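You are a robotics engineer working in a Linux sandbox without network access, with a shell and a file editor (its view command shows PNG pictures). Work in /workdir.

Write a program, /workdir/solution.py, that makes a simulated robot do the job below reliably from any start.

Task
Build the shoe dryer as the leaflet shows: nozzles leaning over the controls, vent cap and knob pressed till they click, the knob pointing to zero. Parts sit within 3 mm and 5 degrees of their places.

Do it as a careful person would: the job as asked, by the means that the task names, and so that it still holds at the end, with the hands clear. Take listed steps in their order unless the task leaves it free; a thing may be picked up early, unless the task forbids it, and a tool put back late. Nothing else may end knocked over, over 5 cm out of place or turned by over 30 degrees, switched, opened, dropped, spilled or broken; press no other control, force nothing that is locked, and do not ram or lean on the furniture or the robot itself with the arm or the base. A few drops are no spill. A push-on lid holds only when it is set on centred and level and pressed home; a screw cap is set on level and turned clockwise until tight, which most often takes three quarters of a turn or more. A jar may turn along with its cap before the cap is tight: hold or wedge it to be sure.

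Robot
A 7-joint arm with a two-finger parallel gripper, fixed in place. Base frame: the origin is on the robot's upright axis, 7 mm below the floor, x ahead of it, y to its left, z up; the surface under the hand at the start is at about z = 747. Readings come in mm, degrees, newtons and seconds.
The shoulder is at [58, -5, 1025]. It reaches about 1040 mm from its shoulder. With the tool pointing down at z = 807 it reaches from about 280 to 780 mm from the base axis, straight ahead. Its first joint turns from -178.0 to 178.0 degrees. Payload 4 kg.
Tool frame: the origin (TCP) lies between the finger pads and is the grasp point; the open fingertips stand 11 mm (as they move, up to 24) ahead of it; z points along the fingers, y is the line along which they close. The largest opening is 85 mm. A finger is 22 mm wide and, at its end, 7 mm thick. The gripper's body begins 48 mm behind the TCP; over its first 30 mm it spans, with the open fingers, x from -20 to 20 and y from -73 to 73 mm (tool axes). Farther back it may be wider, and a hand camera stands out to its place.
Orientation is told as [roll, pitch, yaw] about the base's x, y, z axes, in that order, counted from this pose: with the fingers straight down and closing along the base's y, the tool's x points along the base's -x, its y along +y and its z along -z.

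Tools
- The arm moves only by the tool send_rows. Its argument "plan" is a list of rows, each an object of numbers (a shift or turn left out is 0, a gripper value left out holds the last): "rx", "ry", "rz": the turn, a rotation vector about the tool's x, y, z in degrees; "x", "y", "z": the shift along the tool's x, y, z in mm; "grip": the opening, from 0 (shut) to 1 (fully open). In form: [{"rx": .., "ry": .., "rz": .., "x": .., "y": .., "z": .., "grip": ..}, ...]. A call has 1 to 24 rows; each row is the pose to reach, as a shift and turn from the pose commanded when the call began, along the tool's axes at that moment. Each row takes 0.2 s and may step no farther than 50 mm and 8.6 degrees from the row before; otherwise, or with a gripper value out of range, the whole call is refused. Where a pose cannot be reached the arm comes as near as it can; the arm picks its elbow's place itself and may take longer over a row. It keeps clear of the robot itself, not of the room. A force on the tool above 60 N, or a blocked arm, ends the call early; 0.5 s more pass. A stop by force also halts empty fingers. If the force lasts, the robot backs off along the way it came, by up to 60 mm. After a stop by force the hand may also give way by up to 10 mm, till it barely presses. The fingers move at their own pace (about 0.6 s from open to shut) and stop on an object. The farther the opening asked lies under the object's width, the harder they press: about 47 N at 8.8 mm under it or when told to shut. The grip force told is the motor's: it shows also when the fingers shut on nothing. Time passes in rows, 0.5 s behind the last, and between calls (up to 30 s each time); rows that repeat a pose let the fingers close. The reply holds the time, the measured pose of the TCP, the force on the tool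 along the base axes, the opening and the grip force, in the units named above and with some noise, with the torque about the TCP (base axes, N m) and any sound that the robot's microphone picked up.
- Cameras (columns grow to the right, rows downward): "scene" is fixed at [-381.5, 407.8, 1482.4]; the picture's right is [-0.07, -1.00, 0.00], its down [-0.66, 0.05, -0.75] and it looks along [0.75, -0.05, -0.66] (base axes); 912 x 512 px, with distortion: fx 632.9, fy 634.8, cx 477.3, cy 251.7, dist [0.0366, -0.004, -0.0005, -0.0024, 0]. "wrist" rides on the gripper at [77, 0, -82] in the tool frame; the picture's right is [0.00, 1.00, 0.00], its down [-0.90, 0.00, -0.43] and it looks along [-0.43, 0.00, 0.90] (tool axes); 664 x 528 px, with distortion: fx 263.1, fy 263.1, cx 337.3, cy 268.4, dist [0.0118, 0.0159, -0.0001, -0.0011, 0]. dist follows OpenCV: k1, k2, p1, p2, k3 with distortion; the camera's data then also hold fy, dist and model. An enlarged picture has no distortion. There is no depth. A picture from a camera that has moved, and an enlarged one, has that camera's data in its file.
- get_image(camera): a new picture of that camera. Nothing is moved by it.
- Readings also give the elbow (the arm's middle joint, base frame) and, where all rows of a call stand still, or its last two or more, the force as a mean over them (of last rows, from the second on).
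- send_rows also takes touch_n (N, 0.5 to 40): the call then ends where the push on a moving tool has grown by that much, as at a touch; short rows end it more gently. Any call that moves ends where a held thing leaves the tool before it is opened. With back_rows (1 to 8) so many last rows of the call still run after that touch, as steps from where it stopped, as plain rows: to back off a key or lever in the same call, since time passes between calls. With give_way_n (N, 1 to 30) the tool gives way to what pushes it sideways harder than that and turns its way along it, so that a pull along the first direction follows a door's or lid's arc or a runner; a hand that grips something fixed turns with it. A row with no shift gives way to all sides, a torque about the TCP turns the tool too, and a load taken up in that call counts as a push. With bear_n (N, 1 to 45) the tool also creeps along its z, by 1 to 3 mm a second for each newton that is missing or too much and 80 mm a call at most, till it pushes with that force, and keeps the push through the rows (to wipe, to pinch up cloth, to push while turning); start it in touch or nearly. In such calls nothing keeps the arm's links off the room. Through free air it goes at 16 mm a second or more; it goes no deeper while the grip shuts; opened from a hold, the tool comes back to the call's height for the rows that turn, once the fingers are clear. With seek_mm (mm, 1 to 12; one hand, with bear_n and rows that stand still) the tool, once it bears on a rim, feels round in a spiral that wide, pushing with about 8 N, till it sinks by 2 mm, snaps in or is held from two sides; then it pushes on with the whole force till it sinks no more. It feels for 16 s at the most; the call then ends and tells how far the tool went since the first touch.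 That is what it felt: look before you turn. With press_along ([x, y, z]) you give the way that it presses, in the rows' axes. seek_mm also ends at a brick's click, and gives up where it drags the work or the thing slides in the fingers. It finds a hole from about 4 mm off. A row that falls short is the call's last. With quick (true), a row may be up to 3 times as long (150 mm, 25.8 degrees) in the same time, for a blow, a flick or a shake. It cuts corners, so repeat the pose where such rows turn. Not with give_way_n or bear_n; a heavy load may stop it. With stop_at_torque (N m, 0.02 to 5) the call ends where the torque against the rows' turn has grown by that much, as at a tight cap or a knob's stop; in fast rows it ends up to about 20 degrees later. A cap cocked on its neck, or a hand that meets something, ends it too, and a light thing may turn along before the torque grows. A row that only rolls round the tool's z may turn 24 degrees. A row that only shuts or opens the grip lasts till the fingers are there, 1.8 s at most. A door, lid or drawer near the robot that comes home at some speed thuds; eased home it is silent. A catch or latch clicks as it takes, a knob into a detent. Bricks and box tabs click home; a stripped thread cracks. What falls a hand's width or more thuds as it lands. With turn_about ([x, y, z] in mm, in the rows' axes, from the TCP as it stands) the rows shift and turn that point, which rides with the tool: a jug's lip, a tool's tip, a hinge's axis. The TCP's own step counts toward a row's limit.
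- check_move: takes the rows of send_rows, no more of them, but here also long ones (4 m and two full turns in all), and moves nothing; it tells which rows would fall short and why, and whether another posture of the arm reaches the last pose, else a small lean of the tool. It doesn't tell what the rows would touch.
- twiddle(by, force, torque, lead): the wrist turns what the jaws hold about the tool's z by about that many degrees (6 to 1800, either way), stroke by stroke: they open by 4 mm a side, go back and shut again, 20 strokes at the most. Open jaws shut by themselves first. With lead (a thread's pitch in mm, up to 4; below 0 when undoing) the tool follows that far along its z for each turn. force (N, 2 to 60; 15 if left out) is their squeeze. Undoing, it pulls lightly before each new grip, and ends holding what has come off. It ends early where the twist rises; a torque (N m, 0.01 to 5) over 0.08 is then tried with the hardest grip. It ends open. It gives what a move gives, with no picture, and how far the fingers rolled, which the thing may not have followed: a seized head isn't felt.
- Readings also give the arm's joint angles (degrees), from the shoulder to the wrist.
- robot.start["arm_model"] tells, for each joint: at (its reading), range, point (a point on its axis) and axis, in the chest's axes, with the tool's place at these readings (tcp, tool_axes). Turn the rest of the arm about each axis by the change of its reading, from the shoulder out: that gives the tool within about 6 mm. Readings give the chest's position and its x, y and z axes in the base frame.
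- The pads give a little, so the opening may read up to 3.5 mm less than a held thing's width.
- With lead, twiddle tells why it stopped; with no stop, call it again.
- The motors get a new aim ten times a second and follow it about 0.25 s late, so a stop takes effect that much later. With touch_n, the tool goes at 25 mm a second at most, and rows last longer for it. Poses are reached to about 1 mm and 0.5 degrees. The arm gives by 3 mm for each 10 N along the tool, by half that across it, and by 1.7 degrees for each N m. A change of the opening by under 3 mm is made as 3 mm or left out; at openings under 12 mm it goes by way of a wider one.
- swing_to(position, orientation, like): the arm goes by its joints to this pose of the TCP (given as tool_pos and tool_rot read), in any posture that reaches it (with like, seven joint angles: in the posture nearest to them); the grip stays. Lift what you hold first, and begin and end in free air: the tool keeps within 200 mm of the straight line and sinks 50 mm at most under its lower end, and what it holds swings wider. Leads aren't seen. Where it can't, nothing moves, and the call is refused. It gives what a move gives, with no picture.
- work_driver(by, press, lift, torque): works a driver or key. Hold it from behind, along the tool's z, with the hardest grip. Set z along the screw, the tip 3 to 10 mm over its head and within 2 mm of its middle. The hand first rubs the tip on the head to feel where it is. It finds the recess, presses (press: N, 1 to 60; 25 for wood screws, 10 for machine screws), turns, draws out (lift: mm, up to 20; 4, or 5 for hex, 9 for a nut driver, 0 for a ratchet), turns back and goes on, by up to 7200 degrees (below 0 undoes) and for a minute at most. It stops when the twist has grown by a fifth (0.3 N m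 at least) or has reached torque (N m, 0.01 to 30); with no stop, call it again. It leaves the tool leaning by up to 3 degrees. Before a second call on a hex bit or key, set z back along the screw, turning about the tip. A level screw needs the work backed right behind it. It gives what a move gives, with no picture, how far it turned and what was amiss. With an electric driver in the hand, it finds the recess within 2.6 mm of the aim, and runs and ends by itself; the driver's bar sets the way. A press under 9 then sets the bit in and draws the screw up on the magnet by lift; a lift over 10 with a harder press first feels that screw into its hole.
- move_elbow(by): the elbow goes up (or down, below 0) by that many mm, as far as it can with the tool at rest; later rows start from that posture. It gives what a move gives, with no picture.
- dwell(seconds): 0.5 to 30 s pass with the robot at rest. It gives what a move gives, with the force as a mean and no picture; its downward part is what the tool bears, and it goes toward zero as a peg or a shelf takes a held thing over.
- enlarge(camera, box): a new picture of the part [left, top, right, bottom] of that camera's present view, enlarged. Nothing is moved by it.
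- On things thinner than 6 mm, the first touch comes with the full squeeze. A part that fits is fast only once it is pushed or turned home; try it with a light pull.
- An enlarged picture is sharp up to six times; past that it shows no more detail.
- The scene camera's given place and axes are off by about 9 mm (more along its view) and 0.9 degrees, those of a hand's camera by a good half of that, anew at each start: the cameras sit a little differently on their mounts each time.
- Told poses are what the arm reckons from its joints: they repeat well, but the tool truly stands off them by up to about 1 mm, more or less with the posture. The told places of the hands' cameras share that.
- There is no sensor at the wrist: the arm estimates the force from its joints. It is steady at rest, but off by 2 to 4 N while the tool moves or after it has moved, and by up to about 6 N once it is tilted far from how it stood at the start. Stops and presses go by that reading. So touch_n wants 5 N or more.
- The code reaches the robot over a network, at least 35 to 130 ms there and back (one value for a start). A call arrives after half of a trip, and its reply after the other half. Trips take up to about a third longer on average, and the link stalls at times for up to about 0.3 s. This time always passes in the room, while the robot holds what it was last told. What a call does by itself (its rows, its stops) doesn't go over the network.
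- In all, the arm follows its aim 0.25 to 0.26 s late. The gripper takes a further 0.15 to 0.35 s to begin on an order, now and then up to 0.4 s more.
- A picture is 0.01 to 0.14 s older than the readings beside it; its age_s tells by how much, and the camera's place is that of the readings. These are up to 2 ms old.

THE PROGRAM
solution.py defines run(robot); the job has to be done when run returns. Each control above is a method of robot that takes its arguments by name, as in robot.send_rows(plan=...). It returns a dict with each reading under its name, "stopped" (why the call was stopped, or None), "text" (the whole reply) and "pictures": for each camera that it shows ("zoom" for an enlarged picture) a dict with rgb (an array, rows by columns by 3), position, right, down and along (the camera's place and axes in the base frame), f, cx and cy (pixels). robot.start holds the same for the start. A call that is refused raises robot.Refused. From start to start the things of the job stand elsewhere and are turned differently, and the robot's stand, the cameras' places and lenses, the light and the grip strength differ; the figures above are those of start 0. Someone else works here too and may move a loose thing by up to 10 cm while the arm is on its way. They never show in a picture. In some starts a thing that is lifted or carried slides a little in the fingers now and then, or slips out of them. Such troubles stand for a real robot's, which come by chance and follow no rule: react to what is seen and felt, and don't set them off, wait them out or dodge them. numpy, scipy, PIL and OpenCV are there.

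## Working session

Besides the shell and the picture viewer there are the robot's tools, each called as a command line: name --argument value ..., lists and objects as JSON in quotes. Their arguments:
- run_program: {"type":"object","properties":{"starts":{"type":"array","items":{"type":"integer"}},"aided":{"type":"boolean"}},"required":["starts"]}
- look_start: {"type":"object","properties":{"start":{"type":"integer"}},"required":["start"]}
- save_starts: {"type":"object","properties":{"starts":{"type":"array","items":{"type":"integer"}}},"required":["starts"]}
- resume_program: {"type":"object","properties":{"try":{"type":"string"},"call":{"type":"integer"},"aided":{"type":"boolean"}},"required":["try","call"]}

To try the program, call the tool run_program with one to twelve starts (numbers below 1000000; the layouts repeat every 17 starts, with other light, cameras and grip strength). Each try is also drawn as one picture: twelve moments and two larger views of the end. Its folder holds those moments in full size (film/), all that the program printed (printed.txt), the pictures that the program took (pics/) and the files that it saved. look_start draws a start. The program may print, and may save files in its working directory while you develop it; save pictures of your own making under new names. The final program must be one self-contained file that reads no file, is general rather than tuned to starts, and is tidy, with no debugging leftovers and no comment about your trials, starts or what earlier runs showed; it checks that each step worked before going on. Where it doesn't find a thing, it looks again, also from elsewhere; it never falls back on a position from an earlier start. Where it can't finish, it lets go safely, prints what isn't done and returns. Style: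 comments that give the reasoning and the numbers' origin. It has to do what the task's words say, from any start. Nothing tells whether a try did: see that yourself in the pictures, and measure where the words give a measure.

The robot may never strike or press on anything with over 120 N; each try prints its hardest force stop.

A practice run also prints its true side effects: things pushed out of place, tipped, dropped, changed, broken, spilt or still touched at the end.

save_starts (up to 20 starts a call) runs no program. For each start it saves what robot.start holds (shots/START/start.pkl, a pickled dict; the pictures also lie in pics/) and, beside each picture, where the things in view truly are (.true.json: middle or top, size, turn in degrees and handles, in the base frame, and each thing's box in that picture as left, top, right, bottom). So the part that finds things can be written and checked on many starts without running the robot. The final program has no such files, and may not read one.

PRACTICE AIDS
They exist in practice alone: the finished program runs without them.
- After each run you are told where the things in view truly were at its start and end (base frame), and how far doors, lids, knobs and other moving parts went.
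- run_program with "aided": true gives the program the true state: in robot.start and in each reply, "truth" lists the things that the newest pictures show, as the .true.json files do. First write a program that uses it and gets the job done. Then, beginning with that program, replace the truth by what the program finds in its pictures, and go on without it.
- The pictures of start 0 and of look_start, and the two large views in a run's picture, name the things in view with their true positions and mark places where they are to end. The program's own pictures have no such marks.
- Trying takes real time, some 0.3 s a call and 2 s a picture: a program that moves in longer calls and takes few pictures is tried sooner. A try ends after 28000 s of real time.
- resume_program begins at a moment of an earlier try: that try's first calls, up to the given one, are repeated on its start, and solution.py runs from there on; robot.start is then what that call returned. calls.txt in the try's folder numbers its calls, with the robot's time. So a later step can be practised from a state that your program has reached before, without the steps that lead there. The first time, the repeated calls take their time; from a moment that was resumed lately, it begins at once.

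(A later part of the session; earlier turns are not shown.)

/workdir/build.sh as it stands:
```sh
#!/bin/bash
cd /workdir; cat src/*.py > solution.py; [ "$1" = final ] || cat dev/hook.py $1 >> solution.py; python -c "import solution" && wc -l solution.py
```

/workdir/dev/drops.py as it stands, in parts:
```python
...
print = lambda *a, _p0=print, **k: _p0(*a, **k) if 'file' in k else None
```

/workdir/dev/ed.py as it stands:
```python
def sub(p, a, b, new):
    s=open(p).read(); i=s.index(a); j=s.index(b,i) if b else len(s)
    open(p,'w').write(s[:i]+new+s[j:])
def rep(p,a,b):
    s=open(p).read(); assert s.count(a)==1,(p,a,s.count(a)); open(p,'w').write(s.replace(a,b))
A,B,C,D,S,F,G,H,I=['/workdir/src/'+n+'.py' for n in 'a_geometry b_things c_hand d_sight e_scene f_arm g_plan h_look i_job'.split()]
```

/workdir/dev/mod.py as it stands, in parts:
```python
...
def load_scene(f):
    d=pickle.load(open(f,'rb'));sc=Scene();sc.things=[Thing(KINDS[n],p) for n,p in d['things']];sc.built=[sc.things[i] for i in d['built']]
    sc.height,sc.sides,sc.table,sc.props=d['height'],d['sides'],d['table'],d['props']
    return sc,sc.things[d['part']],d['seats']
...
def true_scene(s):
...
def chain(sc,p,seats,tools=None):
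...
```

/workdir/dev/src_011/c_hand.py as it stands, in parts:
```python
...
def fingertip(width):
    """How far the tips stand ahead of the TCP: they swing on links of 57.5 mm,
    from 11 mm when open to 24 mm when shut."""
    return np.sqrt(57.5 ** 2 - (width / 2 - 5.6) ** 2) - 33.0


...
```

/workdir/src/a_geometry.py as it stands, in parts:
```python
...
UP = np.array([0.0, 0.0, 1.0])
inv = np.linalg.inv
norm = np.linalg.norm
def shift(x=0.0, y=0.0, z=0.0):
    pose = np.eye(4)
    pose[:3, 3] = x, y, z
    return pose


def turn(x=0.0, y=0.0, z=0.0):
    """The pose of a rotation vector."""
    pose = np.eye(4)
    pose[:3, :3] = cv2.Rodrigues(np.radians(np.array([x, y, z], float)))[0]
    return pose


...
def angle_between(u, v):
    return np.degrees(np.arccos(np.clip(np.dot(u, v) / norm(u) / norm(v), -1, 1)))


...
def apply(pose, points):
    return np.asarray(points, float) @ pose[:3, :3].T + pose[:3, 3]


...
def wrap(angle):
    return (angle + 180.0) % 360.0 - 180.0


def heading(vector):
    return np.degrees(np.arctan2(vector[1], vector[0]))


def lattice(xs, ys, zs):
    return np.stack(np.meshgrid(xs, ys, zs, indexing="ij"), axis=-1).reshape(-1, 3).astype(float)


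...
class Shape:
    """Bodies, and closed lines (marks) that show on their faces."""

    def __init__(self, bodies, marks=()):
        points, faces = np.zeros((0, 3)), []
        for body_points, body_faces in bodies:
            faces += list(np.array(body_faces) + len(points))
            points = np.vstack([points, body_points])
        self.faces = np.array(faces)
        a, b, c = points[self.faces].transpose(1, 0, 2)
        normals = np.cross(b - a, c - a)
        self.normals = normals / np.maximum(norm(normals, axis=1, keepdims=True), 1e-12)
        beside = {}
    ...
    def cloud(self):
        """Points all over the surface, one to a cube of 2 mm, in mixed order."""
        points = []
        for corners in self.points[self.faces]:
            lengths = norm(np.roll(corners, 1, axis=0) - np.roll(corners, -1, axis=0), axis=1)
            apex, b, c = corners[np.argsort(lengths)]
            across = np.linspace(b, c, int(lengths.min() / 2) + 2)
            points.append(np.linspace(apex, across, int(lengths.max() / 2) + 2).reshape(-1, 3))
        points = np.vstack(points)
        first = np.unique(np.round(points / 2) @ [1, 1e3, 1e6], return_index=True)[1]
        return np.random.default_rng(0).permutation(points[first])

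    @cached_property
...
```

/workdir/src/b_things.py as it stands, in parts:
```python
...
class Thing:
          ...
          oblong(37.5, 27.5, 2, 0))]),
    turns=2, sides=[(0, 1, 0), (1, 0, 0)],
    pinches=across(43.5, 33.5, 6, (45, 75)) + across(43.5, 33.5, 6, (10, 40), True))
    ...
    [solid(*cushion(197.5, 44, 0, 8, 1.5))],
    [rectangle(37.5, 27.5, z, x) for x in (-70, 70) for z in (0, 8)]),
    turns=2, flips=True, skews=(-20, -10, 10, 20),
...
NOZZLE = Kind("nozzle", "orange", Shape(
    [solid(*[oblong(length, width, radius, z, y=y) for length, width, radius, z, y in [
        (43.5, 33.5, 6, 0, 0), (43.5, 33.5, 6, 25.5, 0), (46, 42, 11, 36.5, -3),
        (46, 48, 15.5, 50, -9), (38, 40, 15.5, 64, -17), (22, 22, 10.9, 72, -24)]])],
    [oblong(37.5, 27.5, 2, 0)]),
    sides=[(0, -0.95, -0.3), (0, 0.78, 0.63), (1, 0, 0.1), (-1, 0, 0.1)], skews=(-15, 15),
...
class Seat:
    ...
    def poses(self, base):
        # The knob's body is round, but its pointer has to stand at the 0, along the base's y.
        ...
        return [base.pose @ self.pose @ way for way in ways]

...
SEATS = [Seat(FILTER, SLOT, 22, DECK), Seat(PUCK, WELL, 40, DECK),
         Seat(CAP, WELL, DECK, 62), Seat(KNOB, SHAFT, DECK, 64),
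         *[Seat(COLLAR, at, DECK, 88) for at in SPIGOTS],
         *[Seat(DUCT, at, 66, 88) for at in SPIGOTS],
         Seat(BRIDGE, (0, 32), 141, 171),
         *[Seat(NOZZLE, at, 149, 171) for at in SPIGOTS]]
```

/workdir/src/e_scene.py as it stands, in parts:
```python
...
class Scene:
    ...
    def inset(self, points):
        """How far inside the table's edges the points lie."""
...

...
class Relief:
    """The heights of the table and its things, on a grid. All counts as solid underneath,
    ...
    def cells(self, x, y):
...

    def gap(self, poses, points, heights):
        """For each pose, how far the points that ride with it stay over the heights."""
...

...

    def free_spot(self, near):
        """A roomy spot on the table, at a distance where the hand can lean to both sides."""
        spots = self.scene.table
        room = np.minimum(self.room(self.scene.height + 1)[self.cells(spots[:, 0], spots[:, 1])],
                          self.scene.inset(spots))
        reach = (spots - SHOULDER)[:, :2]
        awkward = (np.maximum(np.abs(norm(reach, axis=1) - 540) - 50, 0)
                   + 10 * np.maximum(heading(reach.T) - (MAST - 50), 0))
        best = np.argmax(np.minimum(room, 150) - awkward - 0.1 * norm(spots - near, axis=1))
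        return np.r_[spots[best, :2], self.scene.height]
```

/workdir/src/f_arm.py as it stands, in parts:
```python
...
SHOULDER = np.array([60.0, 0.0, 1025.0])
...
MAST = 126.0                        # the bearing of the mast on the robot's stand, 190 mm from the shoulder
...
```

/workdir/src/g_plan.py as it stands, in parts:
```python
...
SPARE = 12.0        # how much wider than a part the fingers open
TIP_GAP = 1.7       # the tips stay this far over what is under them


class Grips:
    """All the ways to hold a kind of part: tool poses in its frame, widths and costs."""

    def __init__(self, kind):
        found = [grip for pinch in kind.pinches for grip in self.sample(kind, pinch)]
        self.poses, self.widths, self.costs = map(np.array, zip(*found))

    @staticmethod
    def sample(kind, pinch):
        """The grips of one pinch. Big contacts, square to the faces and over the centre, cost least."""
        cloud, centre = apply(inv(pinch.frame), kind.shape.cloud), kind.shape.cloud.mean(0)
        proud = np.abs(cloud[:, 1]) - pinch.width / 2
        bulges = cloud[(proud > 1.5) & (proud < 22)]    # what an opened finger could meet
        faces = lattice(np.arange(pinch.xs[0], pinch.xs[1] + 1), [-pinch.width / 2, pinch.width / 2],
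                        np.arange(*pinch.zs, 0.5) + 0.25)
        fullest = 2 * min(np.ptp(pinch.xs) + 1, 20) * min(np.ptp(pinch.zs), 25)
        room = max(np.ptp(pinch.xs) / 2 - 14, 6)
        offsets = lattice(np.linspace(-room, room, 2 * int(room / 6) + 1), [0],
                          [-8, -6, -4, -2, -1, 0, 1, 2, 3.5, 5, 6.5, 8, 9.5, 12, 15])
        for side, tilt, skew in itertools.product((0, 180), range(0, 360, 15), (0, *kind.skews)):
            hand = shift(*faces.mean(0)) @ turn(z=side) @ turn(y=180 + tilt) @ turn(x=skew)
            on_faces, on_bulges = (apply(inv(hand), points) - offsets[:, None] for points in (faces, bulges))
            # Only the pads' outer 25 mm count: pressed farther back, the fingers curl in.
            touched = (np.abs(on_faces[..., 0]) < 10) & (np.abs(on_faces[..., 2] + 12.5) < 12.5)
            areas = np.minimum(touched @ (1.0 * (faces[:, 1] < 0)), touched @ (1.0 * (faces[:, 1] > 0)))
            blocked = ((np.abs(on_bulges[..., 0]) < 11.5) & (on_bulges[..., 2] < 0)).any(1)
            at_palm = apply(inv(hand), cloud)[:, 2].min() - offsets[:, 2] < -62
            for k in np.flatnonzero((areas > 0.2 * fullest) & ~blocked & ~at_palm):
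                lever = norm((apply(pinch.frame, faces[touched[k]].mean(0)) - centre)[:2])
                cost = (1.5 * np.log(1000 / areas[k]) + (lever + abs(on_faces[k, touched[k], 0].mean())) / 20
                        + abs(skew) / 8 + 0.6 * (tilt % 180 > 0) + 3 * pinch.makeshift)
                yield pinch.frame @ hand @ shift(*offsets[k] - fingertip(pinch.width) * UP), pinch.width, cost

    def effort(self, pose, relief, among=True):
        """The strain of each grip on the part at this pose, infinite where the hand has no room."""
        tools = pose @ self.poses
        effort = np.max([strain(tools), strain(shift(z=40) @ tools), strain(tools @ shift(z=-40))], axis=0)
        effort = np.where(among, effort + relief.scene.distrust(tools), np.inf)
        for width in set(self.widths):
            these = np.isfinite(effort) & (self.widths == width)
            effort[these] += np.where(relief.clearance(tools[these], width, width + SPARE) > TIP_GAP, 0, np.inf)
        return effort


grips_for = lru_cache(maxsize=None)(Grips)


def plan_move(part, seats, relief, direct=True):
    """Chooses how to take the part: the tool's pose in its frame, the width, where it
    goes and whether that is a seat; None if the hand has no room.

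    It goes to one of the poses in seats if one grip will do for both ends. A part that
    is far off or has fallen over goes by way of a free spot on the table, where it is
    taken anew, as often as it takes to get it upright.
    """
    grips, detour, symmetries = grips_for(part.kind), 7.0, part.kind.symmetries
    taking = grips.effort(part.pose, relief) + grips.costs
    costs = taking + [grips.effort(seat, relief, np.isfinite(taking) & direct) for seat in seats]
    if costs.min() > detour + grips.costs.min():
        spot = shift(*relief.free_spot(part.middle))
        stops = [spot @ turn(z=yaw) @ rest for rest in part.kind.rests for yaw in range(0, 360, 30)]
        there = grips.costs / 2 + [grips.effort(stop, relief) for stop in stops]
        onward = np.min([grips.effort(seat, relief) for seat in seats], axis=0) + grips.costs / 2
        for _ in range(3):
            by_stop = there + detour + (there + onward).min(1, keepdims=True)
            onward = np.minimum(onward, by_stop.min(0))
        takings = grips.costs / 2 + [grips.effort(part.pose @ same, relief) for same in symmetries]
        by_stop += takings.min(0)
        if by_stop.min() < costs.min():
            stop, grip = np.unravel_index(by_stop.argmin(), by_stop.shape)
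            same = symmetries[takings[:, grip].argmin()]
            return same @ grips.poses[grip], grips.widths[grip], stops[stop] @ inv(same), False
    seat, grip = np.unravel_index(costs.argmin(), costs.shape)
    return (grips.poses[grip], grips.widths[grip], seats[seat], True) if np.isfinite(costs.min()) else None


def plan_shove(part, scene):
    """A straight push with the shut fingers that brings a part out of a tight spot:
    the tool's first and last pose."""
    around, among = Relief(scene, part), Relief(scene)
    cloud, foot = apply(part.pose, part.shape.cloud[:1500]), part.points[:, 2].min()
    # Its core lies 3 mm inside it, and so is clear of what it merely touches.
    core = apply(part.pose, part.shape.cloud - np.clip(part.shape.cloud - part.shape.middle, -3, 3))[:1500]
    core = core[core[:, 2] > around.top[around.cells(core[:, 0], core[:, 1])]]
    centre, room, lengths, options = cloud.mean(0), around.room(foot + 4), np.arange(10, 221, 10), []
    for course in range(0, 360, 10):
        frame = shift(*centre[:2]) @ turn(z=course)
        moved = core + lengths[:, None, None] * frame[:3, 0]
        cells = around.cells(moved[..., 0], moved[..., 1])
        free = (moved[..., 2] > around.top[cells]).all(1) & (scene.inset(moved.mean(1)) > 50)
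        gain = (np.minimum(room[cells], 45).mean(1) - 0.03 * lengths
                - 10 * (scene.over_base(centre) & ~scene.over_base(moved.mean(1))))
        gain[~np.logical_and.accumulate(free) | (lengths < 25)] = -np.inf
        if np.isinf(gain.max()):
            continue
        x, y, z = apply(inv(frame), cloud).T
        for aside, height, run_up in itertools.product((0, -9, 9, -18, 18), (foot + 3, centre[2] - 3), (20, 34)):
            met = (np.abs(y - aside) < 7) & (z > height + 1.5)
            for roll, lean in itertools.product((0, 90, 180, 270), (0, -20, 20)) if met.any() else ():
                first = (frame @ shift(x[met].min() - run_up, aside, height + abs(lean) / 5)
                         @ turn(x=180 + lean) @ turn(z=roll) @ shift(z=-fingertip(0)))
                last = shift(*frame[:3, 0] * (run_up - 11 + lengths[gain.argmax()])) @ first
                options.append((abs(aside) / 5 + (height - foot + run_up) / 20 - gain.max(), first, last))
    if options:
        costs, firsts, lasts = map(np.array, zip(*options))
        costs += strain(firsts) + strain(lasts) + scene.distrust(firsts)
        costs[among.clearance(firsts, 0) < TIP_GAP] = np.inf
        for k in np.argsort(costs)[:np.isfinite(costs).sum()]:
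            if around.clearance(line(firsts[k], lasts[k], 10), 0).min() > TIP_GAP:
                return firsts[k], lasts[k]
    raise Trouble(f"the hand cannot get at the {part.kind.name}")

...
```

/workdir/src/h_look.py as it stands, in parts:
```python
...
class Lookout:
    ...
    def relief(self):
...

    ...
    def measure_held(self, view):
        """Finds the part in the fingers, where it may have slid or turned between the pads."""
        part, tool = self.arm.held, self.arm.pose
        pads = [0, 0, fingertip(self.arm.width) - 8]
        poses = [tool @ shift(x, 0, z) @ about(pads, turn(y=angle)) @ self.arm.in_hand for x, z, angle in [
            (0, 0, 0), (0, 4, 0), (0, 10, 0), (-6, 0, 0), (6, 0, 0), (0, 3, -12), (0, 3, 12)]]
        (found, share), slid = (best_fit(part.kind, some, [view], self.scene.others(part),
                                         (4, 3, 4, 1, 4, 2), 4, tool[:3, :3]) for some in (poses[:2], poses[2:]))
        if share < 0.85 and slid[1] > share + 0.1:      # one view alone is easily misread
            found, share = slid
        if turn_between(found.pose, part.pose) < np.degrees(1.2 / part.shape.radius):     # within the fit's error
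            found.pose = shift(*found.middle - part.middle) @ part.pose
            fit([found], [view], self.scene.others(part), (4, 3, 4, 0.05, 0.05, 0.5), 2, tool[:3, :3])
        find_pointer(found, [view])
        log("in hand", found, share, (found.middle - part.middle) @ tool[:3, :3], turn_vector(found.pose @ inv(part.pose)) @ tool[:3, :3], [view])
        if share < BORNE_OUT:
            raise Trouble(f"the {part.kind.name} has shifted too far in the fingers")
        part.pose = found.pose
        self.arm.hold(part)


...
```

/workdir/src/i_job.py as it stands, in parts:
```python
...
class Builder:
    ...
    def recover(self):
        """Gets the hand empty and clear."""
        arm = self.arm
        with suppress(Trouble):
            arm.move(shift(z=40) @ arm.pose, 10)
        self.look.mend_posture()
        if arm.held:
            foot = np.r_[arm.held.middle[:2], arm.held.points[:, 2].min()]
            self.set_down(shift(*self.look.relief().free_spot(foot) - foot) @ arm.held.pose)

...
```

View /workdir/pics/m.png

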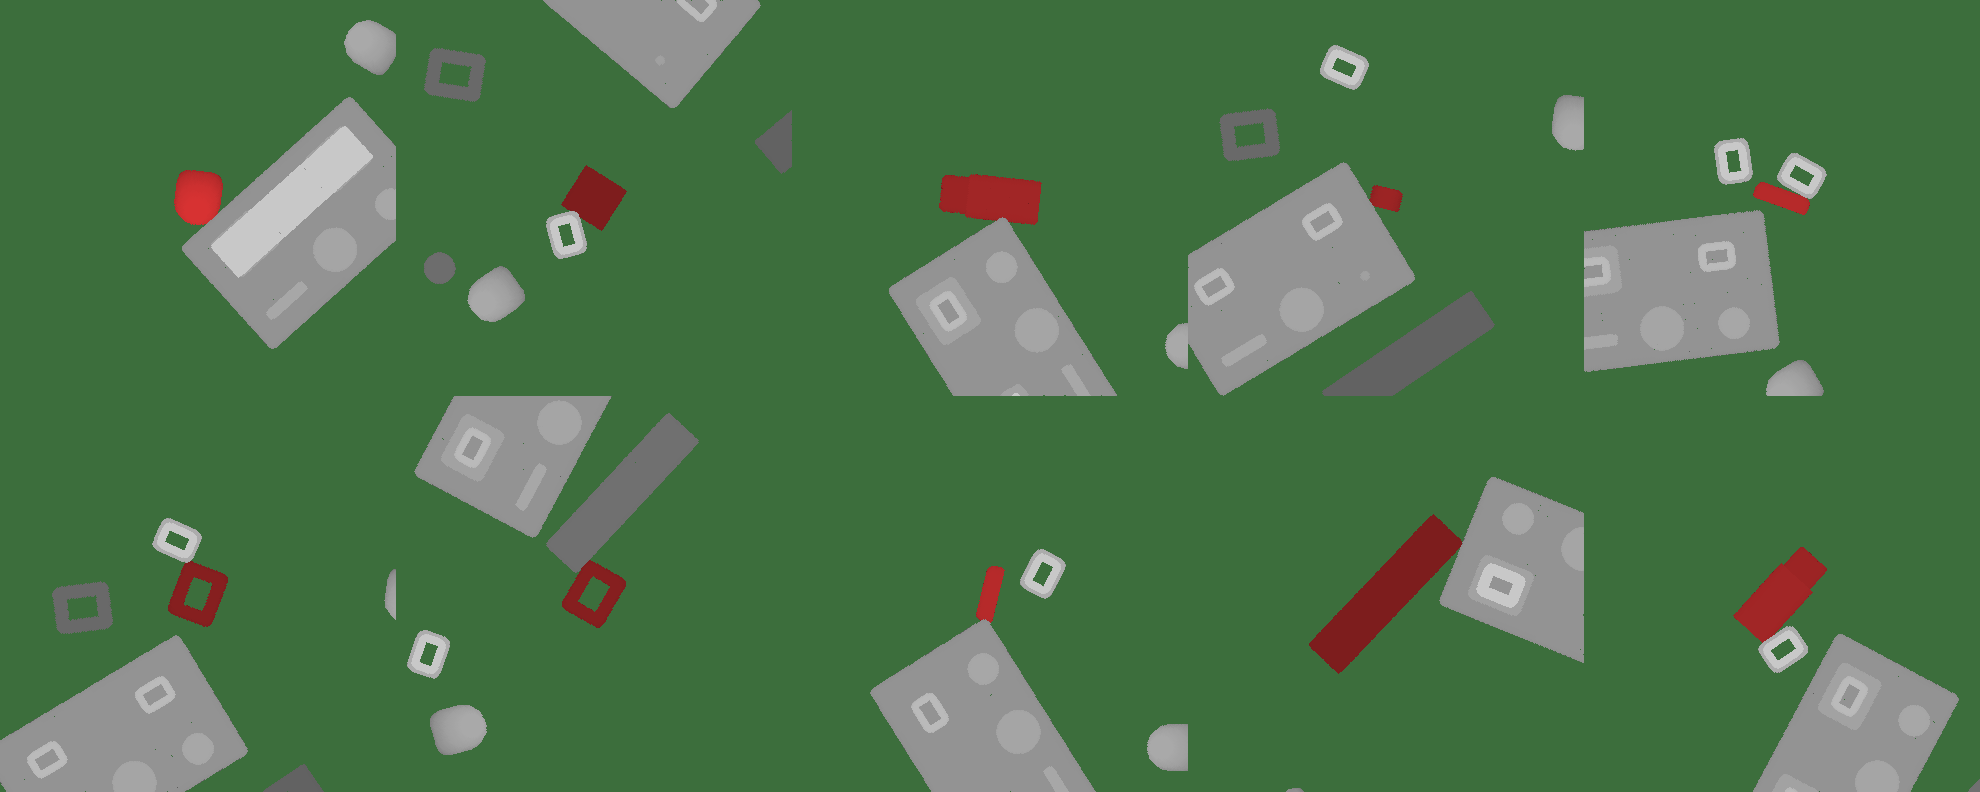

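```bash
cd /workdir && PYTHONPATH=dev python - <<'EOF'
from ed import *
rep(A,'''    """Bodies, and closed lines (marks) that show on their faces."""

    def __init__(self, bodies, marks=()):
''','''    """Bodies, and closed lines (marks) that show on their faces. If pierced, the marks are through holes."""

    def __init__(self, bodies, marks=(), pierced=False):
        self.holes = marks if pierced else ()
''')
rep(A,'''        points = np.vstack(points)
        first''','''        points = np.vstack(points)
        for hole in self.holes:
            points = points[((points < hole.min(0)) | (points > hole.max(0)))[:, :2].any(1)]
        first''')
rep(B,"for x in (-70, 70) for z in (0, 8)]),","for x in (-70, 70) for z in (0, 8)], pierced=True),")
rep(G,"areas > 0.2 * fullest","areas > 0.13 * fullest")
sub(S,'    def free_spot(self',None,'''    def free_spots(self, near):
        """Four roomy spots on the table, the best first, at a distance where the hand can lean to both sides."""
        spots = self.scene.table
        room = np.minimum(self.room(self.scene.height + 1)[self.cells(spots[:, 0], spots[:, 1])],
                          2 * self.scene.inset(spots) - 60)
        reach = (spots - SHOULDER)[:, :2]
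        awkward = (np.maximum(np.abs(norm(reach, axis=1) - 540) - 50, 0)
                   + 10 * np.maximum(heading(reach.T) - (MAST - 45), 0))
        merit = np.minimum(room, 170) - 500 * (room < 60) - awkward - 0.15 * norm(spots - near, axis=1)
        for _ in range(4):
            best = spots[merit.argmax()]
            merit[norm(spots - best, axis=1) < 70] = -np.inf
            yield np.r_[best[:2], self.scene.height]
''')
sub(G,'    if costs.min() > detour + grips.costs.min():','    seat, grip = np.unravel','''    if costs.min() > DETOUR + grips.costs.min():
        takings = grips.costs / 2 + [grips.effort(part.pose @ same, relief) for same in symmetries]
        for spot in relief.free_spots(part.middle) if np.isfinite(takings).any() else ():
            stops = [shift(*spot) @ turn(z=yaw) @ rest for rest in part.kind.rests for yaw in range(0, 360, 30)]
            by_stop = takings.min(0) + grips.onward_costs(stops, seats, relief)
            if by_stop.min() < costs.min():
                stop, grip = np.unravel_index(by_stop.argmin(), by_stop.shape)
                same = symmetries[takings[:, grip].argmin()]
                return same @ grips.poses[grip], grips.widths[grip], stops[stop] @ inv(same), False
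            if np.isfinite(by_stop.min()):
                break
''')
rep(G,"grips, detour, symmetries = grips_for(part.kind), 7.0, part.kind.symmetries","grips, symmetries = grips_for(part.kind), part.kind.symmetries")
rep(G,'''        return effort

''','''        return effort

    def onward_costs(self, stops, seats, relief):
        """For each stop and grip, the cost of setting the part down so and getting it to a seat from there."""
        fits = relief.gap(stops, self.cloud, relief.tight) > -1
        there = self.costs / 2 + [self.effort(stop, relief, room) for stop, room in zip(stops, fits)]
        onward = self.costs / 2 + np.min([self.effort(seat, relief) for seat in seats], axis=0)
        for _ in range(4):
            costs = there + DETOUR + (there + onward).min(1, keepdims=True)
            onward = np.minimum(onward, costs.min(0))
        return costs

''')
rep(G,'''        self.poses, self.widths, self.costs = map(np.array, zip(*found))
''','''        self.poses, self.widths, self.costs = map(np.array, zip(*found))
        self.cloud = kind.shape.cloud
''')
rep(G,'''over what is under them
''','''over what is under them
DETOUR = 7.0        # the cost of setting a part down and taking it anew, as against a pose's strain
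''')
sub(G,'        for aside, height, run_up in','    if options:','''        for aside, height, run_up in itertools.product((0, -9, 9, -18, 18), (foot + 4, centre[2]), (20, 34)):
            met = (np.abs(y - aside) < 7) & (z > height + 1)
            for roll, lean in itertools.product(range(course, course + 360, 90), leans) if met.any() else ():
                first = (shift(*apply(frame, [x[met].min() - run_up, aside, height]))
                         @ lean @ turn(z=roll) @ turn(x=180) @ shift(z=-fingertip(0)))
                last = shift(*frame[:3, 0] * (run_up - 11 + lengths[gain.argmax()])) @ first
                options.append((abs(aside) / 5 + (height - foot + run_up) / 20 - gain.max(), first, last))
''')
rep(G,'''    for course in range(0, 360, 10):
        frame''','''    # A leaning fingertip is raised, so that its lower corner keeps the height.
    leans = [shift(z=norm(lean) / 6) @ turn(*apply(turn(z=heading(centre - SHOULDER)), lean))
             for lean in lattice((-20, 0, 20), (15, 0, -15, -30), [0])]
    for course in range(0, 360, 10):
        frame''')
rep(I,"shift(*self.look.relief().free_spot(foot) - foot)","shift(*next(self.look.relief().free_spots(foot)) - foot)")
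EOF
cd dev; python - <<'EOF'
from mod import *
for f in sorted(glob.glob('/tmp/f?_*.pkl'))+['/workdir/runs/011_start12/noroom379.pkl','/workdir/runs/011_start3/noroom764.pkl']:
    sc,p,seats=load_scene(f);t0=time.time();print(f,p.kind.name,*chain(sc,p,seats),round(time.time()-t0),flush=True)
EOF
```

```text
/tmp/f1_1.pkl nozzle shove119 46:0>0 3
/tmp/f1_2.pkl air filter 50:30>60 8:0>0 5
/tmp/f1_3.pkl air duct shove69 shove39 shove39 shove39 shove39 FAIL 18
/tmp/f1_4.pkl timer knob shove103 30:45>45 30:0>0 9
/tmp/f1_5.pkl drip collar shove39 FAIL 2
/tmp/f2_1.pkl drip collar 58:45>45 58:0>0 10:45>45 58:0>0 4
/tmp/f2_2.pkl drip collar 58:0>0 58:45>45 58:0>0 58:45>45 58:0>0 4
/tmp/f2_3.pkl drip collar shove59 shove39 shove53 shove39 FAIL 13
/tmp/f2_4.pkl duct bridge 44:30>30 3
/tmp/f2_5.pkl air duct shove49 shove39 shove39 shove39 shove39 shove39 shove39 FAIL 18
/workdir/runs/011_start12/noroom379.pkl duct bridge 10:25>30 44:0>0 6
/workdir/runs/011_start3/noroom764.pkl duct bridge 10:11>31 5
```

```bash
cd /workdir && PYTHONPATH=dev python - <<'EOF'
from ed import *
rep(B,"turns=2, sides=[(0, 1, 0), (1, 0, 0)],","turns=2, sides=[(0, 1, 0), (1, 0, 0)], skews=(-15, 15),")
rep(G,"self.poses, self.widths, self.costs = map","self.poses, self.widths, self.costs, self.square = map")
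rep(G,"                yield pinch.frame @ hand @ shift(*offsets[k] - fingertip(pinch.width) * UP), pinch.width, cost\n",
"""                tool = pinch.frame @ hand @ shift(*offsets[k] - fingertip(pinch.width) * UP)
                yield tool, pinch.width, cost, skew == 0
""")
rep(G,"[self.effort(seat, relief) for seat in seats]","[self.effort(seat, relief, self.square) for seat in seats]")
rep(G,"np.isfinite(taking) & direct)","np.isfinite(taking) & grips.square & direct)")
rep(G,'''tool poses in its frame, widths and costs."""''','''tool poses in its frame, widths and costs.
    Only those that are square to its faces hold it exactly enough for its seat."""''')
rep(G,'''- 0.03 * lengths
''','''- 0.03 * lengths
                - 0.2 * np.maximum(norm((moved.mean(1) - SHOULDER)[:, :2], axis=1), 680)
''')
EOF
cd dev; python - <<'EOF'
from mod import *
for f in ['/tmp/f1_3.pkl','/tmp/f2_5.pkl']:
    sc,p,seats=load_scene(f);t0=time.time();print(f,p.kind.name,*chain(sc,p,seats),round(time.time()-t0),flush=True)
for s in range(17):
    sc,base=true_scene(s);o=[]
    for seat in SEATS:
        c=[t for t in sc.things if t.kind is seat.kind and t not in sc.built]
        if not c: continue
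        p=c[0];r=norm((p.middle-SHOULDER)[:2]);ch=chain(sc,p,seat.poses(base));p.pose=seat.poses(base)[0];sc.built.append(p)
        if len(ch)>1 or not ch[0].endswith(':0>0'): o.append(f"{p.kind.name.split()[-1]} r{r:.0f} "+' '.join(ch))
    print(s,len(sc.things),'; '.join(o),flush=True)
EOF
```

```text
/tmp/f1_3.pkl air duct shove49 shove39 43.5:33>33 43.5:30>60 33.5:15>15 17
/tmp/f2_5.pkl air duct 43.5:33>61 43.5:0>0 4
0 12 cap r585 44:15>15; knob r733 30:15>15
1 12 cap r772 44:15>15; knob r618 30:15>15; collar r729 58:15>15; duct r824 33.5:30>30; nozzle r613 46:0>0 39.5:40>40
2 12 knob r735 30:15>15; collar r845 48:30>30
3 11 
4 12 collar r625 58:15>15; duct r759 43.5:15>15; nozzle r628 46:0>0 46:0>0
5 11 puck r773 34:15>15; cap r854 44:30>30
6 13 knob r815 30:45>45
7 12 cap r747 44:15>15
8 12 collar r625 48:15>15; duct r721 33.5:15>15
9 12 cap r860 44:30>30; nozzle r758 46:15>15
10 12 puck r765 34:15>15; collar r725 48:15>15; nozzle r613 39.5:46>46
11 12 duct r780 33.5:15>15; nozzle r741 46:15>15
12 12 
13 13 knob r752 30:15>15; nozzle r775 46:15>15 46:0>0
14 12 cap r876 44:30>30; knob r735 30:15>15; collar r722 58:15>15; duct r733 43.5:15>15
15 12 
16 13 nozzle r719 46:15>15
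```

```bash
cd /workdir/dev; python - <<'EOF'
from mod import *
g=grips_for(NOZZLE)
for s in range(17):
    sc,base=true_scene(s)
    for seat in SEATS[:9]:
        c=[t for t in sc.things if t.kind is seat.kind and t not in sc.built]
        if not c: c=[Thing(seat.kind,np.eye(4))];sc.things+=c
        p=c[0];p.pose=seat.poses(base)[0];sc.built.append(p)
    R=Relief(sc)
    for seat in SEATS[9:]:
        P=seat.poses(base)[0];r=norm((P[:3,3]-SHOULDER)[:2])
        if r<640: continue
        e=g.effort(P,R)+g.costs;o=[]
        for w in (46,33.5,43.5,39.5):
            for sq in (1,0):
                m=np.where((g.widths==w)&(g.square==sq),e,np.inf)
                if np.isfinite(m.min()): o.append(f"{w}{'' if sq else 's'}:{m.min():.1f}/{angle_between((P@g.poses[m.argmin()])[:3,2],-UP):.0f}")
        print(s,round(r),round(wrap(heading(P[:,0])-heading(P[:3,3]-SHOULDER))),*o)
EOF
```

```text
1 717 7 46s:3.4/15 39.5:7.2/40 39.5s:7.8/26
10 691 -175 46s:3.4/15 39.5:6.7/40 39.5s:7.6/26
11 667 -177 46:1.7/0 46s:3.4/15 39.5:6.5/37 39.5s:7.3/22
14 644 -77 46:1.0/0 46s:3.2/15 43.5:11.0/45 39.5:6.0/37 39.5s:6.9/22
15 642 177 46:1.3/0 46s:3.4/15 39.5:6.5/37 39.5s:7.1/22
```

```bash
cd /workdir && PYTHONPATH=dev python - <<'EOF'
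from ed import *
rep(H,"(4, 3, 4, 1, 4, 2)","(4, 3, 4, 3, 4, 2)")
EOF
./build.sh
```

```text
1793 solution.py
```

run_program --starts '[18,19,21,22,23,25,27,28,30,31,32,20]' --aided true

```text
start 18: the program ran to its end; ended at 603 s after 317 calls; force stops 0; side effects: none; picture: runs/012_start18/film.png
truly, at the start (base frame, mm): dryer base middle [668.0, 238.0, 786.0], turned 32.0 degrees; drip collar middle [614.0, 474.0, 749.0], turned -49.0 degrees; air duct middle [322.0, 499.0, 795.0], turned -138.0 degrees; nozzle middle [322.0, 391.0, 778.0], turned -15.0 degrees; drip collar middle [740.0, -189.0, 749.0], turned 161.0 degrees; air duct middle [865.0, 177.0, 795.0], turned -27.0 degrees; nozzle middle [672.0, 31.0, 778.0], turned 180.0 degrees; duct bridge middle [449.0, 253.0, 754.0], turned -56.0 degrees; air filter middle [445.0, 516.0, 770.0], turned -57.0 degrees; cedar puck middle [564.0, 75.0, 753.0], turned -124.0 degrees; vent cap middle [831.0, -28.0, 751.0], turned -103.0 degrees; timer knob middle [519.0, 414.0, 751.0], turned -179.0 degrees
truly, at the end (base frame, mm): dryer base middle [668.0, 238.0, 786.0], turned 32.0 degrees; drip collar middle [593.0, 228.0, 801.0], turned -148.0 degrees; air duct middle [592.0, 228.0, 861.0], turned -148.0 degrees; nozzle middle [716.0, 294.0, 927.0], turned 32.0 degrees; drip collar middle [712.0, 302.0, 801.0], turned -148.0 degrees; air duct middle [711.0, 302.0, 861.0], turned 32.0 degrees; nozzle middle [598.0, 220.0, 927.0], turned 32.0 degrees; duct bridge middle [652.0, 265.0, 887.0], turned -148.0 degrees; air filter middle [627.0, 157.0, 789.0], turned -148.0 degrees; vent cap middle [690.0, 204.0, 803.0], turned -148.0 degrees; timer knob middle [760.0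, 243.0, 804.0], turned 32.0 degrees
Trying again: the timer knob is no longer where it was.
The shoe dryer is built.

start 19: the program ran to its end; ended at 504 s after 273 calls; force stops 0; side effects: none; picture: runs/012_start19/film.png
truly, at the start (base frame, mm): dryer base middle [421.0, 431.0, 784.0], turned -48.0 degrees; drip collar middle [264.0, 820.0, 747.0], turned -120.0 degrees; air duct middle [202.0, 460.0, 792.0], turned -57.0 degrees; nozzle middle [312.0, 592.0, 776.0], turned 27.0 degrees; drip collar middle [670.0, 120.0, 747.0], turned -98.0 degrees; air duct middle [545.0, 183.0, 792.0], turned 47.0 degrees; nozzle middle [618.0, 364.0, 776.0], turned 149.0 degrees; duct bridge middle [330.0, 342.0, 756.0], turned -46.0 degrees; air filter middle [222.0, 645.0, 768.0], turned -49.0 degrees; cedar puck middle [615.0, 247.0, 751.0], turned -134.0 degrees; vent cap middle [429.0, 188.0, 748.0], turned -151.0 degrees; timer knob middle [486.0, 599.0, 749.0], turned 108.0 degrees
truly, at the end (base frame, mm): dryer base middle [421.0, 431.0, 784.0], turned -48.0 degrees; drip collar middle [398.0, 505.0, 799.0], turned -48.0 degrees; air duct middle [399.0, 505.0, 858.0], turned -48.0 degrees; nozzle middle [392.0, 498.0, 925.0], turned -48.0 degrees; drip collar middle [492.0, 400.0, 799.0], turned -49.0 degrees; air duct middle [492.0, 400.0, 858.0], turned 132.0 degrees; nozzle middle [485.0, 394.0, 925.0], turned -48.0 degrees; duct bridge middle [445.0, 452.0, 885.0], turned -48.0 degrees; air filter middle [335.0, 459.0, 786.0], turned -48.0 degrees; vent cap middle [392.0, 404.0, 801.0], turned -124.0 degrees; timer knob middle [442.0, 342.0, 802.0], turned -49.0 degrees
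The shoe dryer is built.

start 21: the program ran to its end; ended at 550 s after 302 calls; force stops 0; side effects: none; picture: runs/012_start21/film.png
truly, at the start (base frame, mm): dryer base middle [597.0, 34.0, 781.0], turned 98.0 degrees; drip collar middle [602.0, 312.0, 744.0], turned 178.0 degrees; air duct middle [577.0, 386.0, 790.0], turned 158.0 degrees; nozzle middle [424.0, 503.0, 773.0], turned -176.0 degrees; drip collar middle [435.0, -174.0, 744.0], turned 106.0 degrees; air duct middle [706.0, -398.0, 790.0], turned -95.0 degrees; nozzle middle [653.0, -208.0, 773.0], turned -120.0 degrees; duct bridge middle [392.0, 123.0, 749.0], turned -71.0 degrees; air filter middle [509.0, 363.0, 765.0], turned -80.0 degrees; cedar puck middle [724.0, 56.0, 748.0], turned -3.0 degrees; vent cap middle [743.0, -110.0, 746.0], turned -167.0 degrees; timer knob middle [354.0, 316.0, 746.0], turned -103.0 degrees; leaflet middle [852.0, 116.0, 870.0], turned -81.0 degrees
truly, at the end (base frame, mm): dryer base middle [597.0, 34.0, 781.0], turned 98.0 degrees; drip collar middle [557.0, 99.0, 796.0], turned 98.0 degrees; air duct middle [556.0, 99.0, 856.0], turned 98.0 degrees; nozzle middle [566.0, 101.0, 922.0], turned 97.0 degrees; drip collar middle [575.0, -39.0, 796.0], turned 98.0 degrees; air duct middle [575.0, -39.0, 856.0], turned -82.0 degrees; nozzle middle [585.0, -38.0, 922.0], turned 98.0 degrees; duct bridge middle [566.0, 30.0, 882.0], turned 97.0 degrees; air filter middle [653.0, -37.0, 784.0], turned 97.0 degrees; vent cap middle [637.0, 40.0, 798.0], turned 170.0 degrees; timer knob middle [630.0, 119.0, 799.0], turned 99.0 degrees
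Trying again: the drip collar slipped out of the fingers.
The shoe dryer is built.

start 22: the program ran to its end; ended at 584 s after 303 calls; force stops 0; side effects: none; picture: runs/012_start22/film.png
truly, at the start (base frame, mm): dryer base middle [560.0, 283.0, 776.0], turned -67.0 degrees; drip collar middle [285.0, 390.0, 739.0], turned -45.0 degrees; air duct middle [478.0, 456.0, 784.0], turned 70.0 degrees; nozzle middle [314.0, 519.0, 768.0], turned -70.0 degrees; drip collar middle [711.0, 141.0, 739.0], turned 39.0 degrees; air duct middle [665.0, 44.0, 784.0], turned -130.0 degrees; nozzle middle [591.0, -22.0, 768.0], turned 32.0 degrees; duct bridge middle [381.0, 243.0, 746.0], turned -59.0 degrees; air filter middle [376.0, 593.0, 760.0], turned -58.0 degrees; cedar puck middle [807.0, 197.0, 743.0], turned 78.0 degrees; vent cap middle [902.0, 142.0, 740.0], turned -53.0 degrees; timer knob middle [445.0, 525.0, 741.0], turned -14.0 degrees
truly, at the end (base frame, mm): dryer base middle [560.0, 283.0, 776.0], turned -67.0 degrees; drip collar middle [562.0, 361.0, 791.0], turned -67.0 degrees; air duct middle [562.0, 360.0, 850.0], turned 113.0 degrees; nozzle middle [554.0, 357.0, 917.0], turned -67.0 degrees; drip collar middle [618.0, 232.0, 791.0], turned 113.0 degrees; air duct middle [618.0, 232.0, 850.0], turned -67.0 degrees; nozzle middle [609.0, 228.0, 917.0], turned -67.0 degrees; duct bridge middle [589.0, 296.0, 877.0], turned 113.0 degrees; air filter middle [487.0, 337.0, 778.0], turned -67.0 degrees; vent cap middle [524.0, 267.0, 792.0], turned -97.0 degrees; timer knob middle [551.0, 192.0, 794.0], turned -67.0 degrees
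Trying again: the nozzle is no longer where it was.
The shoe dryer is built.

start 23: the program ran to its end; ended at 603 s after 309 calls; force stops 0; side effects: none; picture: runs/012_start23/film.png
truly, at the start (base frame, mm): dryer base middle [570.0, 159.0, 780.0], turned 6.0 degrees; drip collar middle [535.0, 413.0, 743.0], turned -128.0 degrees; air duct middle [489.0, 281.0, 789.0], turned -106.0 degrees; nozzle middle [469.0, 568.0, 772.0], turned -59.0 degrees; drip collar middle [690.0, -110.0, 743.0], turned -170.0 degrees; air duct middle [393.0, -15.0, 789.0], turned -79.0 degrees; nozzle middle [478.0, -243.0, 772.0], turned -63.0 degrees; duct bridge middle [351.0, 133.0, 750.0], turned -75.0 degrees; air filter middle [443.0, 485.0, 764.0], turned -75.0 degrees; cedar puck middle [420.0, -100.0, 747.0], turned -168.0 degrees; vent cap middle [707.0, 19.0, 745.0], turned -159.0 degrees; timer knob middle [680.0, 529.0, 745.0], turned -174.0 degrees
truly, at the end (base frame, mm): dryer base middle [570.0, 159.0, 780.0], turned 6.0 degrees; drip collar middle [498.0, 183.0, 795.0], turned -174.0 degrees; air duct middle [497.0, 183.0, 854.0], turned -174.0 degrees; nozzle middle [499.0, 174.0, 921.0], turned 6.0 degrees; drip collar middle [637.0, 199.0, 795.0], turned -174.0 degrees; air duct middle [636.0, 198.0, 854.0], turned 6.0 degrees; nozzle middle [638.0, 189.0, 921.0], turned 6.0 degrees; duct bridge middle [566.0, 191.0, 881.0], turned -174.0 degrees; air filter middle [498.0, 105.0, 782.0], turned -174.0 degrees; vent cap middle [575.0, 119.0, 797.0], turned -134.0 degrees; timer knob middle [655.0, 124.0, 798.0], turned 6.0 degrees
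Trying again: the duct bridge slipped out of the fingers.
The shoe dryer is built.

start 25: the program ran to its end; ended at 552 s after 287 calls; force stops 0; side effects: none; picture: runs/012_start25/film.png
truly, at the start (base frame, mm): dryer base middle [410.0, 464.0, 780.0], turned -38.0 degrees; drip collar middle [206.0, 565.0, 743.0], turned 133.0 degrees; air duct middle [255.0, 694.0, 789.0], turned -117.0 degrees; nozzle middle [22.0, 521.0, 772.0], turned -135.0 degrees; drip collar middle [576.0, 353.0, 743.0], turned -177.0 degrees; air duct middle [656.0, 325.0, 789.0], turned 25.0 degrees; nozzle middle [598.0, 208.0, 772.0], turned 156.0 degrees; duct bridge middle [318.0, 343.0, 752.0], turned -32.0 degrees; air filter middle [124.0, 636.0, 764.0], turned -32.0 degrees; cedar puck middle [619.0, 426.0, 747.0], turned 151.0 degrees; vent cap middle [677.0, 158.0, 745.0], turned 72.0 degrees; timer knob middle [44.0, 649.0, 745.0], turned -37.0 degrees
truly, at the end (base frame, mm): dryer base middle [410.0, 464.0, 780.0], turned -38.0 degrees; drip collar middle [374.0, 533.0, 795.0], turned 142.0 degrees; air duct middle [374.0, 532.0, 854.0], turned -37.0 degrees; nozzle middle [368.0, 524.0, 921.0], turned -37.0 degrees; drip collar middle [485.0, 447.0, 795.0], turned 142.0 degrees; air duct middle [485.0, 447.0, 854.0], turned -38.0 degrees; nozzle middle [479.0, 440.0, 921.0], turned -38.0 degrees; duct bridge middle [429.0, 490.0, 881.0], turned 143.0 degrees; air filter middle [320.0, 475.0, 783.0], turned -38.0 degrees; vent cap middle [385.0, 432.0, 797.0], turned 166.0 degrees; timer knob middle [446.0, 380.0, 798.0], turned -38.0 degrees
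Trying again: the drip collar is no longer where it was.
The shoe dryer is built.

start 27: the program ran to its end; ended at 876 s after 403 calls; force stops 0; side effects: none; picture: runs/012_start27/film.png
truly, at the start (base frame, mm): dryer base middle [476.0, 458.0, 790.0], turned -130.0 degrees; drip collar middle [375.0, 653.0, 753.0], turned -99.0 degrees; air duct middle [197.0, 529.0, 798.0], turned -165.0 degrees; nozzle middle [129.0, 609.0, 782.0], turned -145.0 degrees; drip collar middle [598.0, 285.0, 753.0], turned -109.0 degrees; air duct middle [489.0, 135.0, 798.0], turned -108.0 degrees; nozzle middle [571.0, 11.0, 782.0], turned 86.0 degrees; duct bridge middle [347.0, 228.0, 757.0], turned -50.0 degrees; air filter middle [266.0, 624.0, 774.0], turned -51.0 degrees; cedar puck middle [786.0, 240.0, 757.0], turned -152.0 degrees; vent cap middle [659.0, 85.0, 754.0], turned 39.0 degrees; timer knob middle [160.0, 670.0, 755.0], turned 87.0 degrees
truly, at the end (base frame, mm): dryer base middle [476.0, 458.0, 790.0], turned -130.0 degrees; drip collar middle [547.0, 491.0, 805.0], turned -130.0 degrees; air duct middle [455.0, 384.0, 864.0], turned -130.0 degrees; nozzle middle [448.0, 390.0, 931.0], turned -131.0 degrees; drip collar middle [455.0, 383.0, 805.0], turned -130.0 degrees; air duct middle [547.0, 490.0, 864.0], turned -130.0 degrees; nozzle middle [539.0, 496.0, 931.0], turned -130.0 degrees; duct bridge middle [501.0, 437.0, 891.0], turned -131.0 degrees; air filter middle [492.0, 548.0, 792.0], turned -130.0 degrees; vent cap middle [446.0, 484.0, 807.0], turned 101.0 degrees; timer knob middle [391.0, 426.0, 808.0], turned -130.0 degrees
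Trying again: the cedar puck slipped out of the fingers.
Trying again: the cedar puck is no longer where it was.
Trying again: the duct bridge slipped out of the fingers.
Trying again: the nozzle has shifted too far in the fingers.
Trying again: the nozzle slipped out of the fingers.
The shoe dryer is built.

start 28: the program ran to its end; ended at 603 s after 291 calls; force stops 0; side effects: none; picture: runs/012_start28/film.png
truly, at the start (base frame, mm): dryer base middle [430.0, 467.0, 794.0], turned -128.0 degrees; drip collar middle [177.0, 566.0, 757.0], turned -154.0 degrees; air duct middle [307.0, 613.0, 802.0], turned -64.0 degrees; nozzle middle [54.0, 741.0, 786.0], turned -11.0 degrees; drip collar middle [555.0, 345.0, 757.0], turned -133.0 degrees; air duct middle [758.0, 348.0, 802.0], turned -151.0 degrees; nozzle middle [562.0, 138.0, 786.0], turned 172.0 degrees; duct bridge middle [378.0, 259.0, 760.0], turned -41.0 degrees; air filter middle [94.0, 614.0, 778.0], turned -33.0 degrees; cedar puck middle [555.0, 257.0, 761.0], turned -78.0 degrees; vent cap middle [642.0, 343.0, 758.0], turned 85.0 degrees; timer knob middle [-16.0, 656.0, 759.0], turned 157.0 degrees
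truly, at the end (base frame, mm): dryer base middle [430.0, 467.0, 794.0], turned -128.0 degrees; drip collar middle [499.0, 503.0, 808.0], turned -128.0 degrees; air duct middle [499.0, 502.0, 868.0], turned -128.0 degrees; nozzle middle [491.0, 509.0, 934.0], turned -128.0 degrees; drip collar middle [413.0, 391.0, 808.0], turned -128.0 degrees; air duct middle [413.0, 392.0, 868.0], turned -128.0 degrees; nozzle middle [405.0, 398.0, 934.0], turned -127.0 degrees; duct bridge middle [455.0, 447.0, 894.0], turned 52.0 degrees; air filter middle [442.0, 557.0, 796.0], turned -127.0 degrees; vent cap middle [399.0, 491.0, 810.0], turned 93.0 degrees; timer knob middle [347.0, 431.0, 811.0], turned -128.0 degrees
Trying again: the cedar puck is no longer where it was.
The shoe dryer is built.

start 30: the program ran to its end; ended at 578 s after 307 calls; force stops 0; side effects: none; picture: runs/012_start30/film.png
truly, at the start (base frame, mm): dryer base middle [476.0, 205.0, 780.0], turned -74.0 degrees; drip collar middle [595.0, 346.0, 743.0], turned -81.0 degrees; air duct middle [445.0, 438.0, 788.0], turned -53.0 degrees; nozzle middle [592.0, 564.0, 772.0], turned 73.0 degrees; drip collar middle [645.0, 59.0, 743.0], turned -169.0 degrees; air duct middle [385.0, -64.0, 788.0], turned -11.0 degrees; nozzle middle [536.0, -55.0, 772.0], turned -74.0 degrees; duct bridge middle [279.0, 148.0, 748.0], turned -79.0 degrees; air filter middle [397.0, 532.0, 764.0], turned -80.0 degrees; cedar puck middle [643.0, -165.0, 747.0], turned -109.0 degrees; vent cap middle [358.0, 88.0, 744.0], turned 105.0 degrees; timer knob middle [455.0, 640.0, 745.0], turned -23.0 degrees
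truly, at the end (base frame, mm): dryer base middle [476.0, 205.0, 780.0], turned -74.0 degrees; drip collar middle [488.0, 281.0, 795.0], turned -74.0 degrees; air duct middle [488.0, 281.0, 854.0], turned -74.0 degrees; nozzle middle [479.0, 279.0, 921.0], turned -74.0 degrees; drip collar middle [525.0, 146.0, 795.0], turned -74.0 degrees; air duct middle [526.0, 147.0, 854.0], turned 106.0 degrees; nozzle middle [517.0, 144.0, 921.0], turned -74.0 degrees; duct bridge middle [507.0, 214.0, 881.0], turned 106.0 degrees; air filter middle [411.0, 268.0, 782.0], turned -74.0 degrees; vent cap middle [438.0, 194.0, 796.0], turned 122.0 degrees; timer knob middle [455.0, 116.0, 798.0], turned -74.0 degrees
The shoe dryer is built.

start 31: the program ran to its end; ended at 574 s after 300 calls; force stops 0; side effects: none; picture: runs/012_start31/film.png
truly, at the start (base frame, mm): dryer base middle [408.0, 488.0, 785.0], turned -28.0 degrees; drip collar middle [231.0, 605.0, 748.0], turned 97.0 degrees; air duct middle [132.0, 598.0, 794.0], turned 161.0 degrees; nozzle middle [49.0, 564.0, 777.0], turned 15.0 degrees; drip collar middle [658.0, 406.0, 748.0], turned 162.0 degrees; air duct middle [537.0, 557.0, 794.0], turned -56.0 degrees; nozzle middle [520.0, 273.0, 777.0], turned -29.0 degrees; duct bridge middle [311.0, 383.0, 757.0], turned -43.0 degrees; air filter middle [126.0, 681.0, 769.0], turned -34.0 degrees; cedar puck middle [565.0, 381.0, 752.0], turned 57.0 degrees; vent cap middle [792.0, 481.0, 750.0], turned -15.0 degrees; timer knob middle [321.0, 687.0, 750.0], turned -71.0 degrees
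truly, at the end (base frame, mm): dryer base middle [408.0, 488.0, 785.0], turned -28.0 degrees; drip collar middle [361.0, 550.0, 800.0], turned 152.0 degrees; air duct middle [362.0, 549.0, 859.0], turned 152.0 degrees; nozzle middle [357.0, 541.0, 926.0], turned -28.0 degrees; drip collar middle [485.0, 483.0, 800.0], turned 152.0 degrees; air duct middle [485.0, 483.0, 859.0], turned -28.0 degrees; nozzle middle [481.0, 474.0, 926.0], turned -28.0 degrees; duct bridge middle [423.0, 516.0, 886.0], turned 152.0 degrees; air filter middle [317.0, 484.0, 787.0], turned -27.0 degrees; vent cap middle [389.0, 452.0, 802.0], turned 76.0 degrees; timer knob middle [458.0, 411.0, 803.0], turned -28.0 degrees
Trying again: the nozzle slipped out of the fingers.
The shoe dryer is built.

start 32: the program ran to its end; ended at 534 s after 287 calls; force stops 0; side effects: none; picture: runs/012_start32/film.png
truly, at the start (base frame, mm): dryer base middle [331.0, 507.0, 789.0], turned -125.0 degrees; drip collar middle [494.0, 318.0, 752.0], turned -117.0 degrees; air duct middle [210.0, 680.0, 798.0], turned -69.0 degrees; nozzle middle [9.0, 484.0, 781.0], turned -148.0 degrees; drip collar middle [510.0, 105.0, 752.0], turned -164.0 degrees; air duct middle [487.0, 460.0, 798.0], turned 42.0 degrees; nozzle middle [672.0, 162.0, 781.0], turned 78.0 degrees; duct bridge middle [261.0, 323.0, 761.0], turned -42.0 degrees; air filter middle [157.0, 618.0, 773.0], turned -44.0 degrees; cedar puck middle [530.0, 396.0, 756.0], turned 130.0 degrees; vent cap middle [568.0, 267.0, 754.0], turned -79.0 degrees; timer knob middle [97.0, 501.0, 754.0], turned 166.0 degrees
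truly, at the end (base frame, mm): dryer base middle [331.0, 507.0, 789.0], turned -125.0 degrees; drip collar middle [318.0, 432.0, 804.0], turned 55.0 degrees; air duct middle [318.0, 432.0, 864.0], turned -125.0 degrees; nozzle middle [310.0, 437.0, 930.0], turned -124.0 degrees; drip collar middle [398.0, 547.0, 804.0], turned -125.0 degrees; air duct middle [398.0, 547.0, 864.0], turned 55.0 degrees; nozzle middle [390.0, 552.0, 930.0], turned -125.0 degrees; duct bridge middle [358.0, 489.0, 890.0], turned -125.0 degrees; air filter middle [338.0, 598.0, 792.0], turned -125.0 degrees; vent cap middle [298.0, 530.0, 806.0], turned -55.0 degrees; timer knob middle [249.0, 467.0, 807.0], turned -125.0 degrees
Trying again: the drip collar is no longer where it was.
The shoe dryer is built.

start 20: the program ran to its end; ended at 585 s after 307 calls; force stops 0; side effects: none; picture: runs/012_start20/film.png
truly, at the start (base frame, mm): dryer base middle [340.0, 432.0, 775.0], turned -34.0 degrees; drip collar middle [165.0, 527.0, 738.0], turned 68.0 degrees; air duct middle [57.0, 409.0, 784.0], turned 4.0 degrees; nozzle middle [1.0, 503.0, 767.0], turned -44.0 degrees; drip collar middle [476.0, 211.0, 738.0], turned -43.0 degrees; air duct middle [546.0, 350.0, 784.0], turned 138.0 degrees; nozzle middle [548.0, 134.0, 767.0], turned 146.0 degrees; duct bridge middle [214.0, 345.0, 747.0], turned -27.0 degrees; air filter middle [55.0, 620.0, 759.0], turned -33.0 degrees; cedar puck middle [631.0, 315.0, 742.0], turned 72.0 degrees; vent cap middle [434.0, 550.0, 740.0], turned 101.0 degrees; timer knob middle [202.0, 759.0, 740.0], turned 119.0 degrees
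truly, at the end (base frame, mm): dryer base middle [340.0, 432.0, 775.0], turned -34.0 degrees; drip collar middle [301.0, 498.0, 790.0], turned -34.0 degrees; air duct middle [300.0, 498.0, 849.0], turned -34.0 degrees; nozzle middle [411.0, 413.0, 916.0], turned -34.0 degrees; drip collar middle [417.0, 420.0, 790.0], turned -34.0 degrees; air duct middle [417.0, 420.0, 849.0], turned 146.0 degrees; nozzle middle [295.0, 490.0, 916.0], turned -34.0 degrees; duct bridge middle [359.0, 459.0, 876.0], turned -34.0 degrees; air filter middle [250.0, 438.0, 777.0], turned -34.0 degrees; vent cap middle [318.0, 399.0, 792.0], turned 169.0 degrees; timer knob middle [382.0, 351.0, 793.0], turned -34.0 degrees
Trying again: the nozzle has shifted too far in the fingers.
The shoe dryer is built.
```

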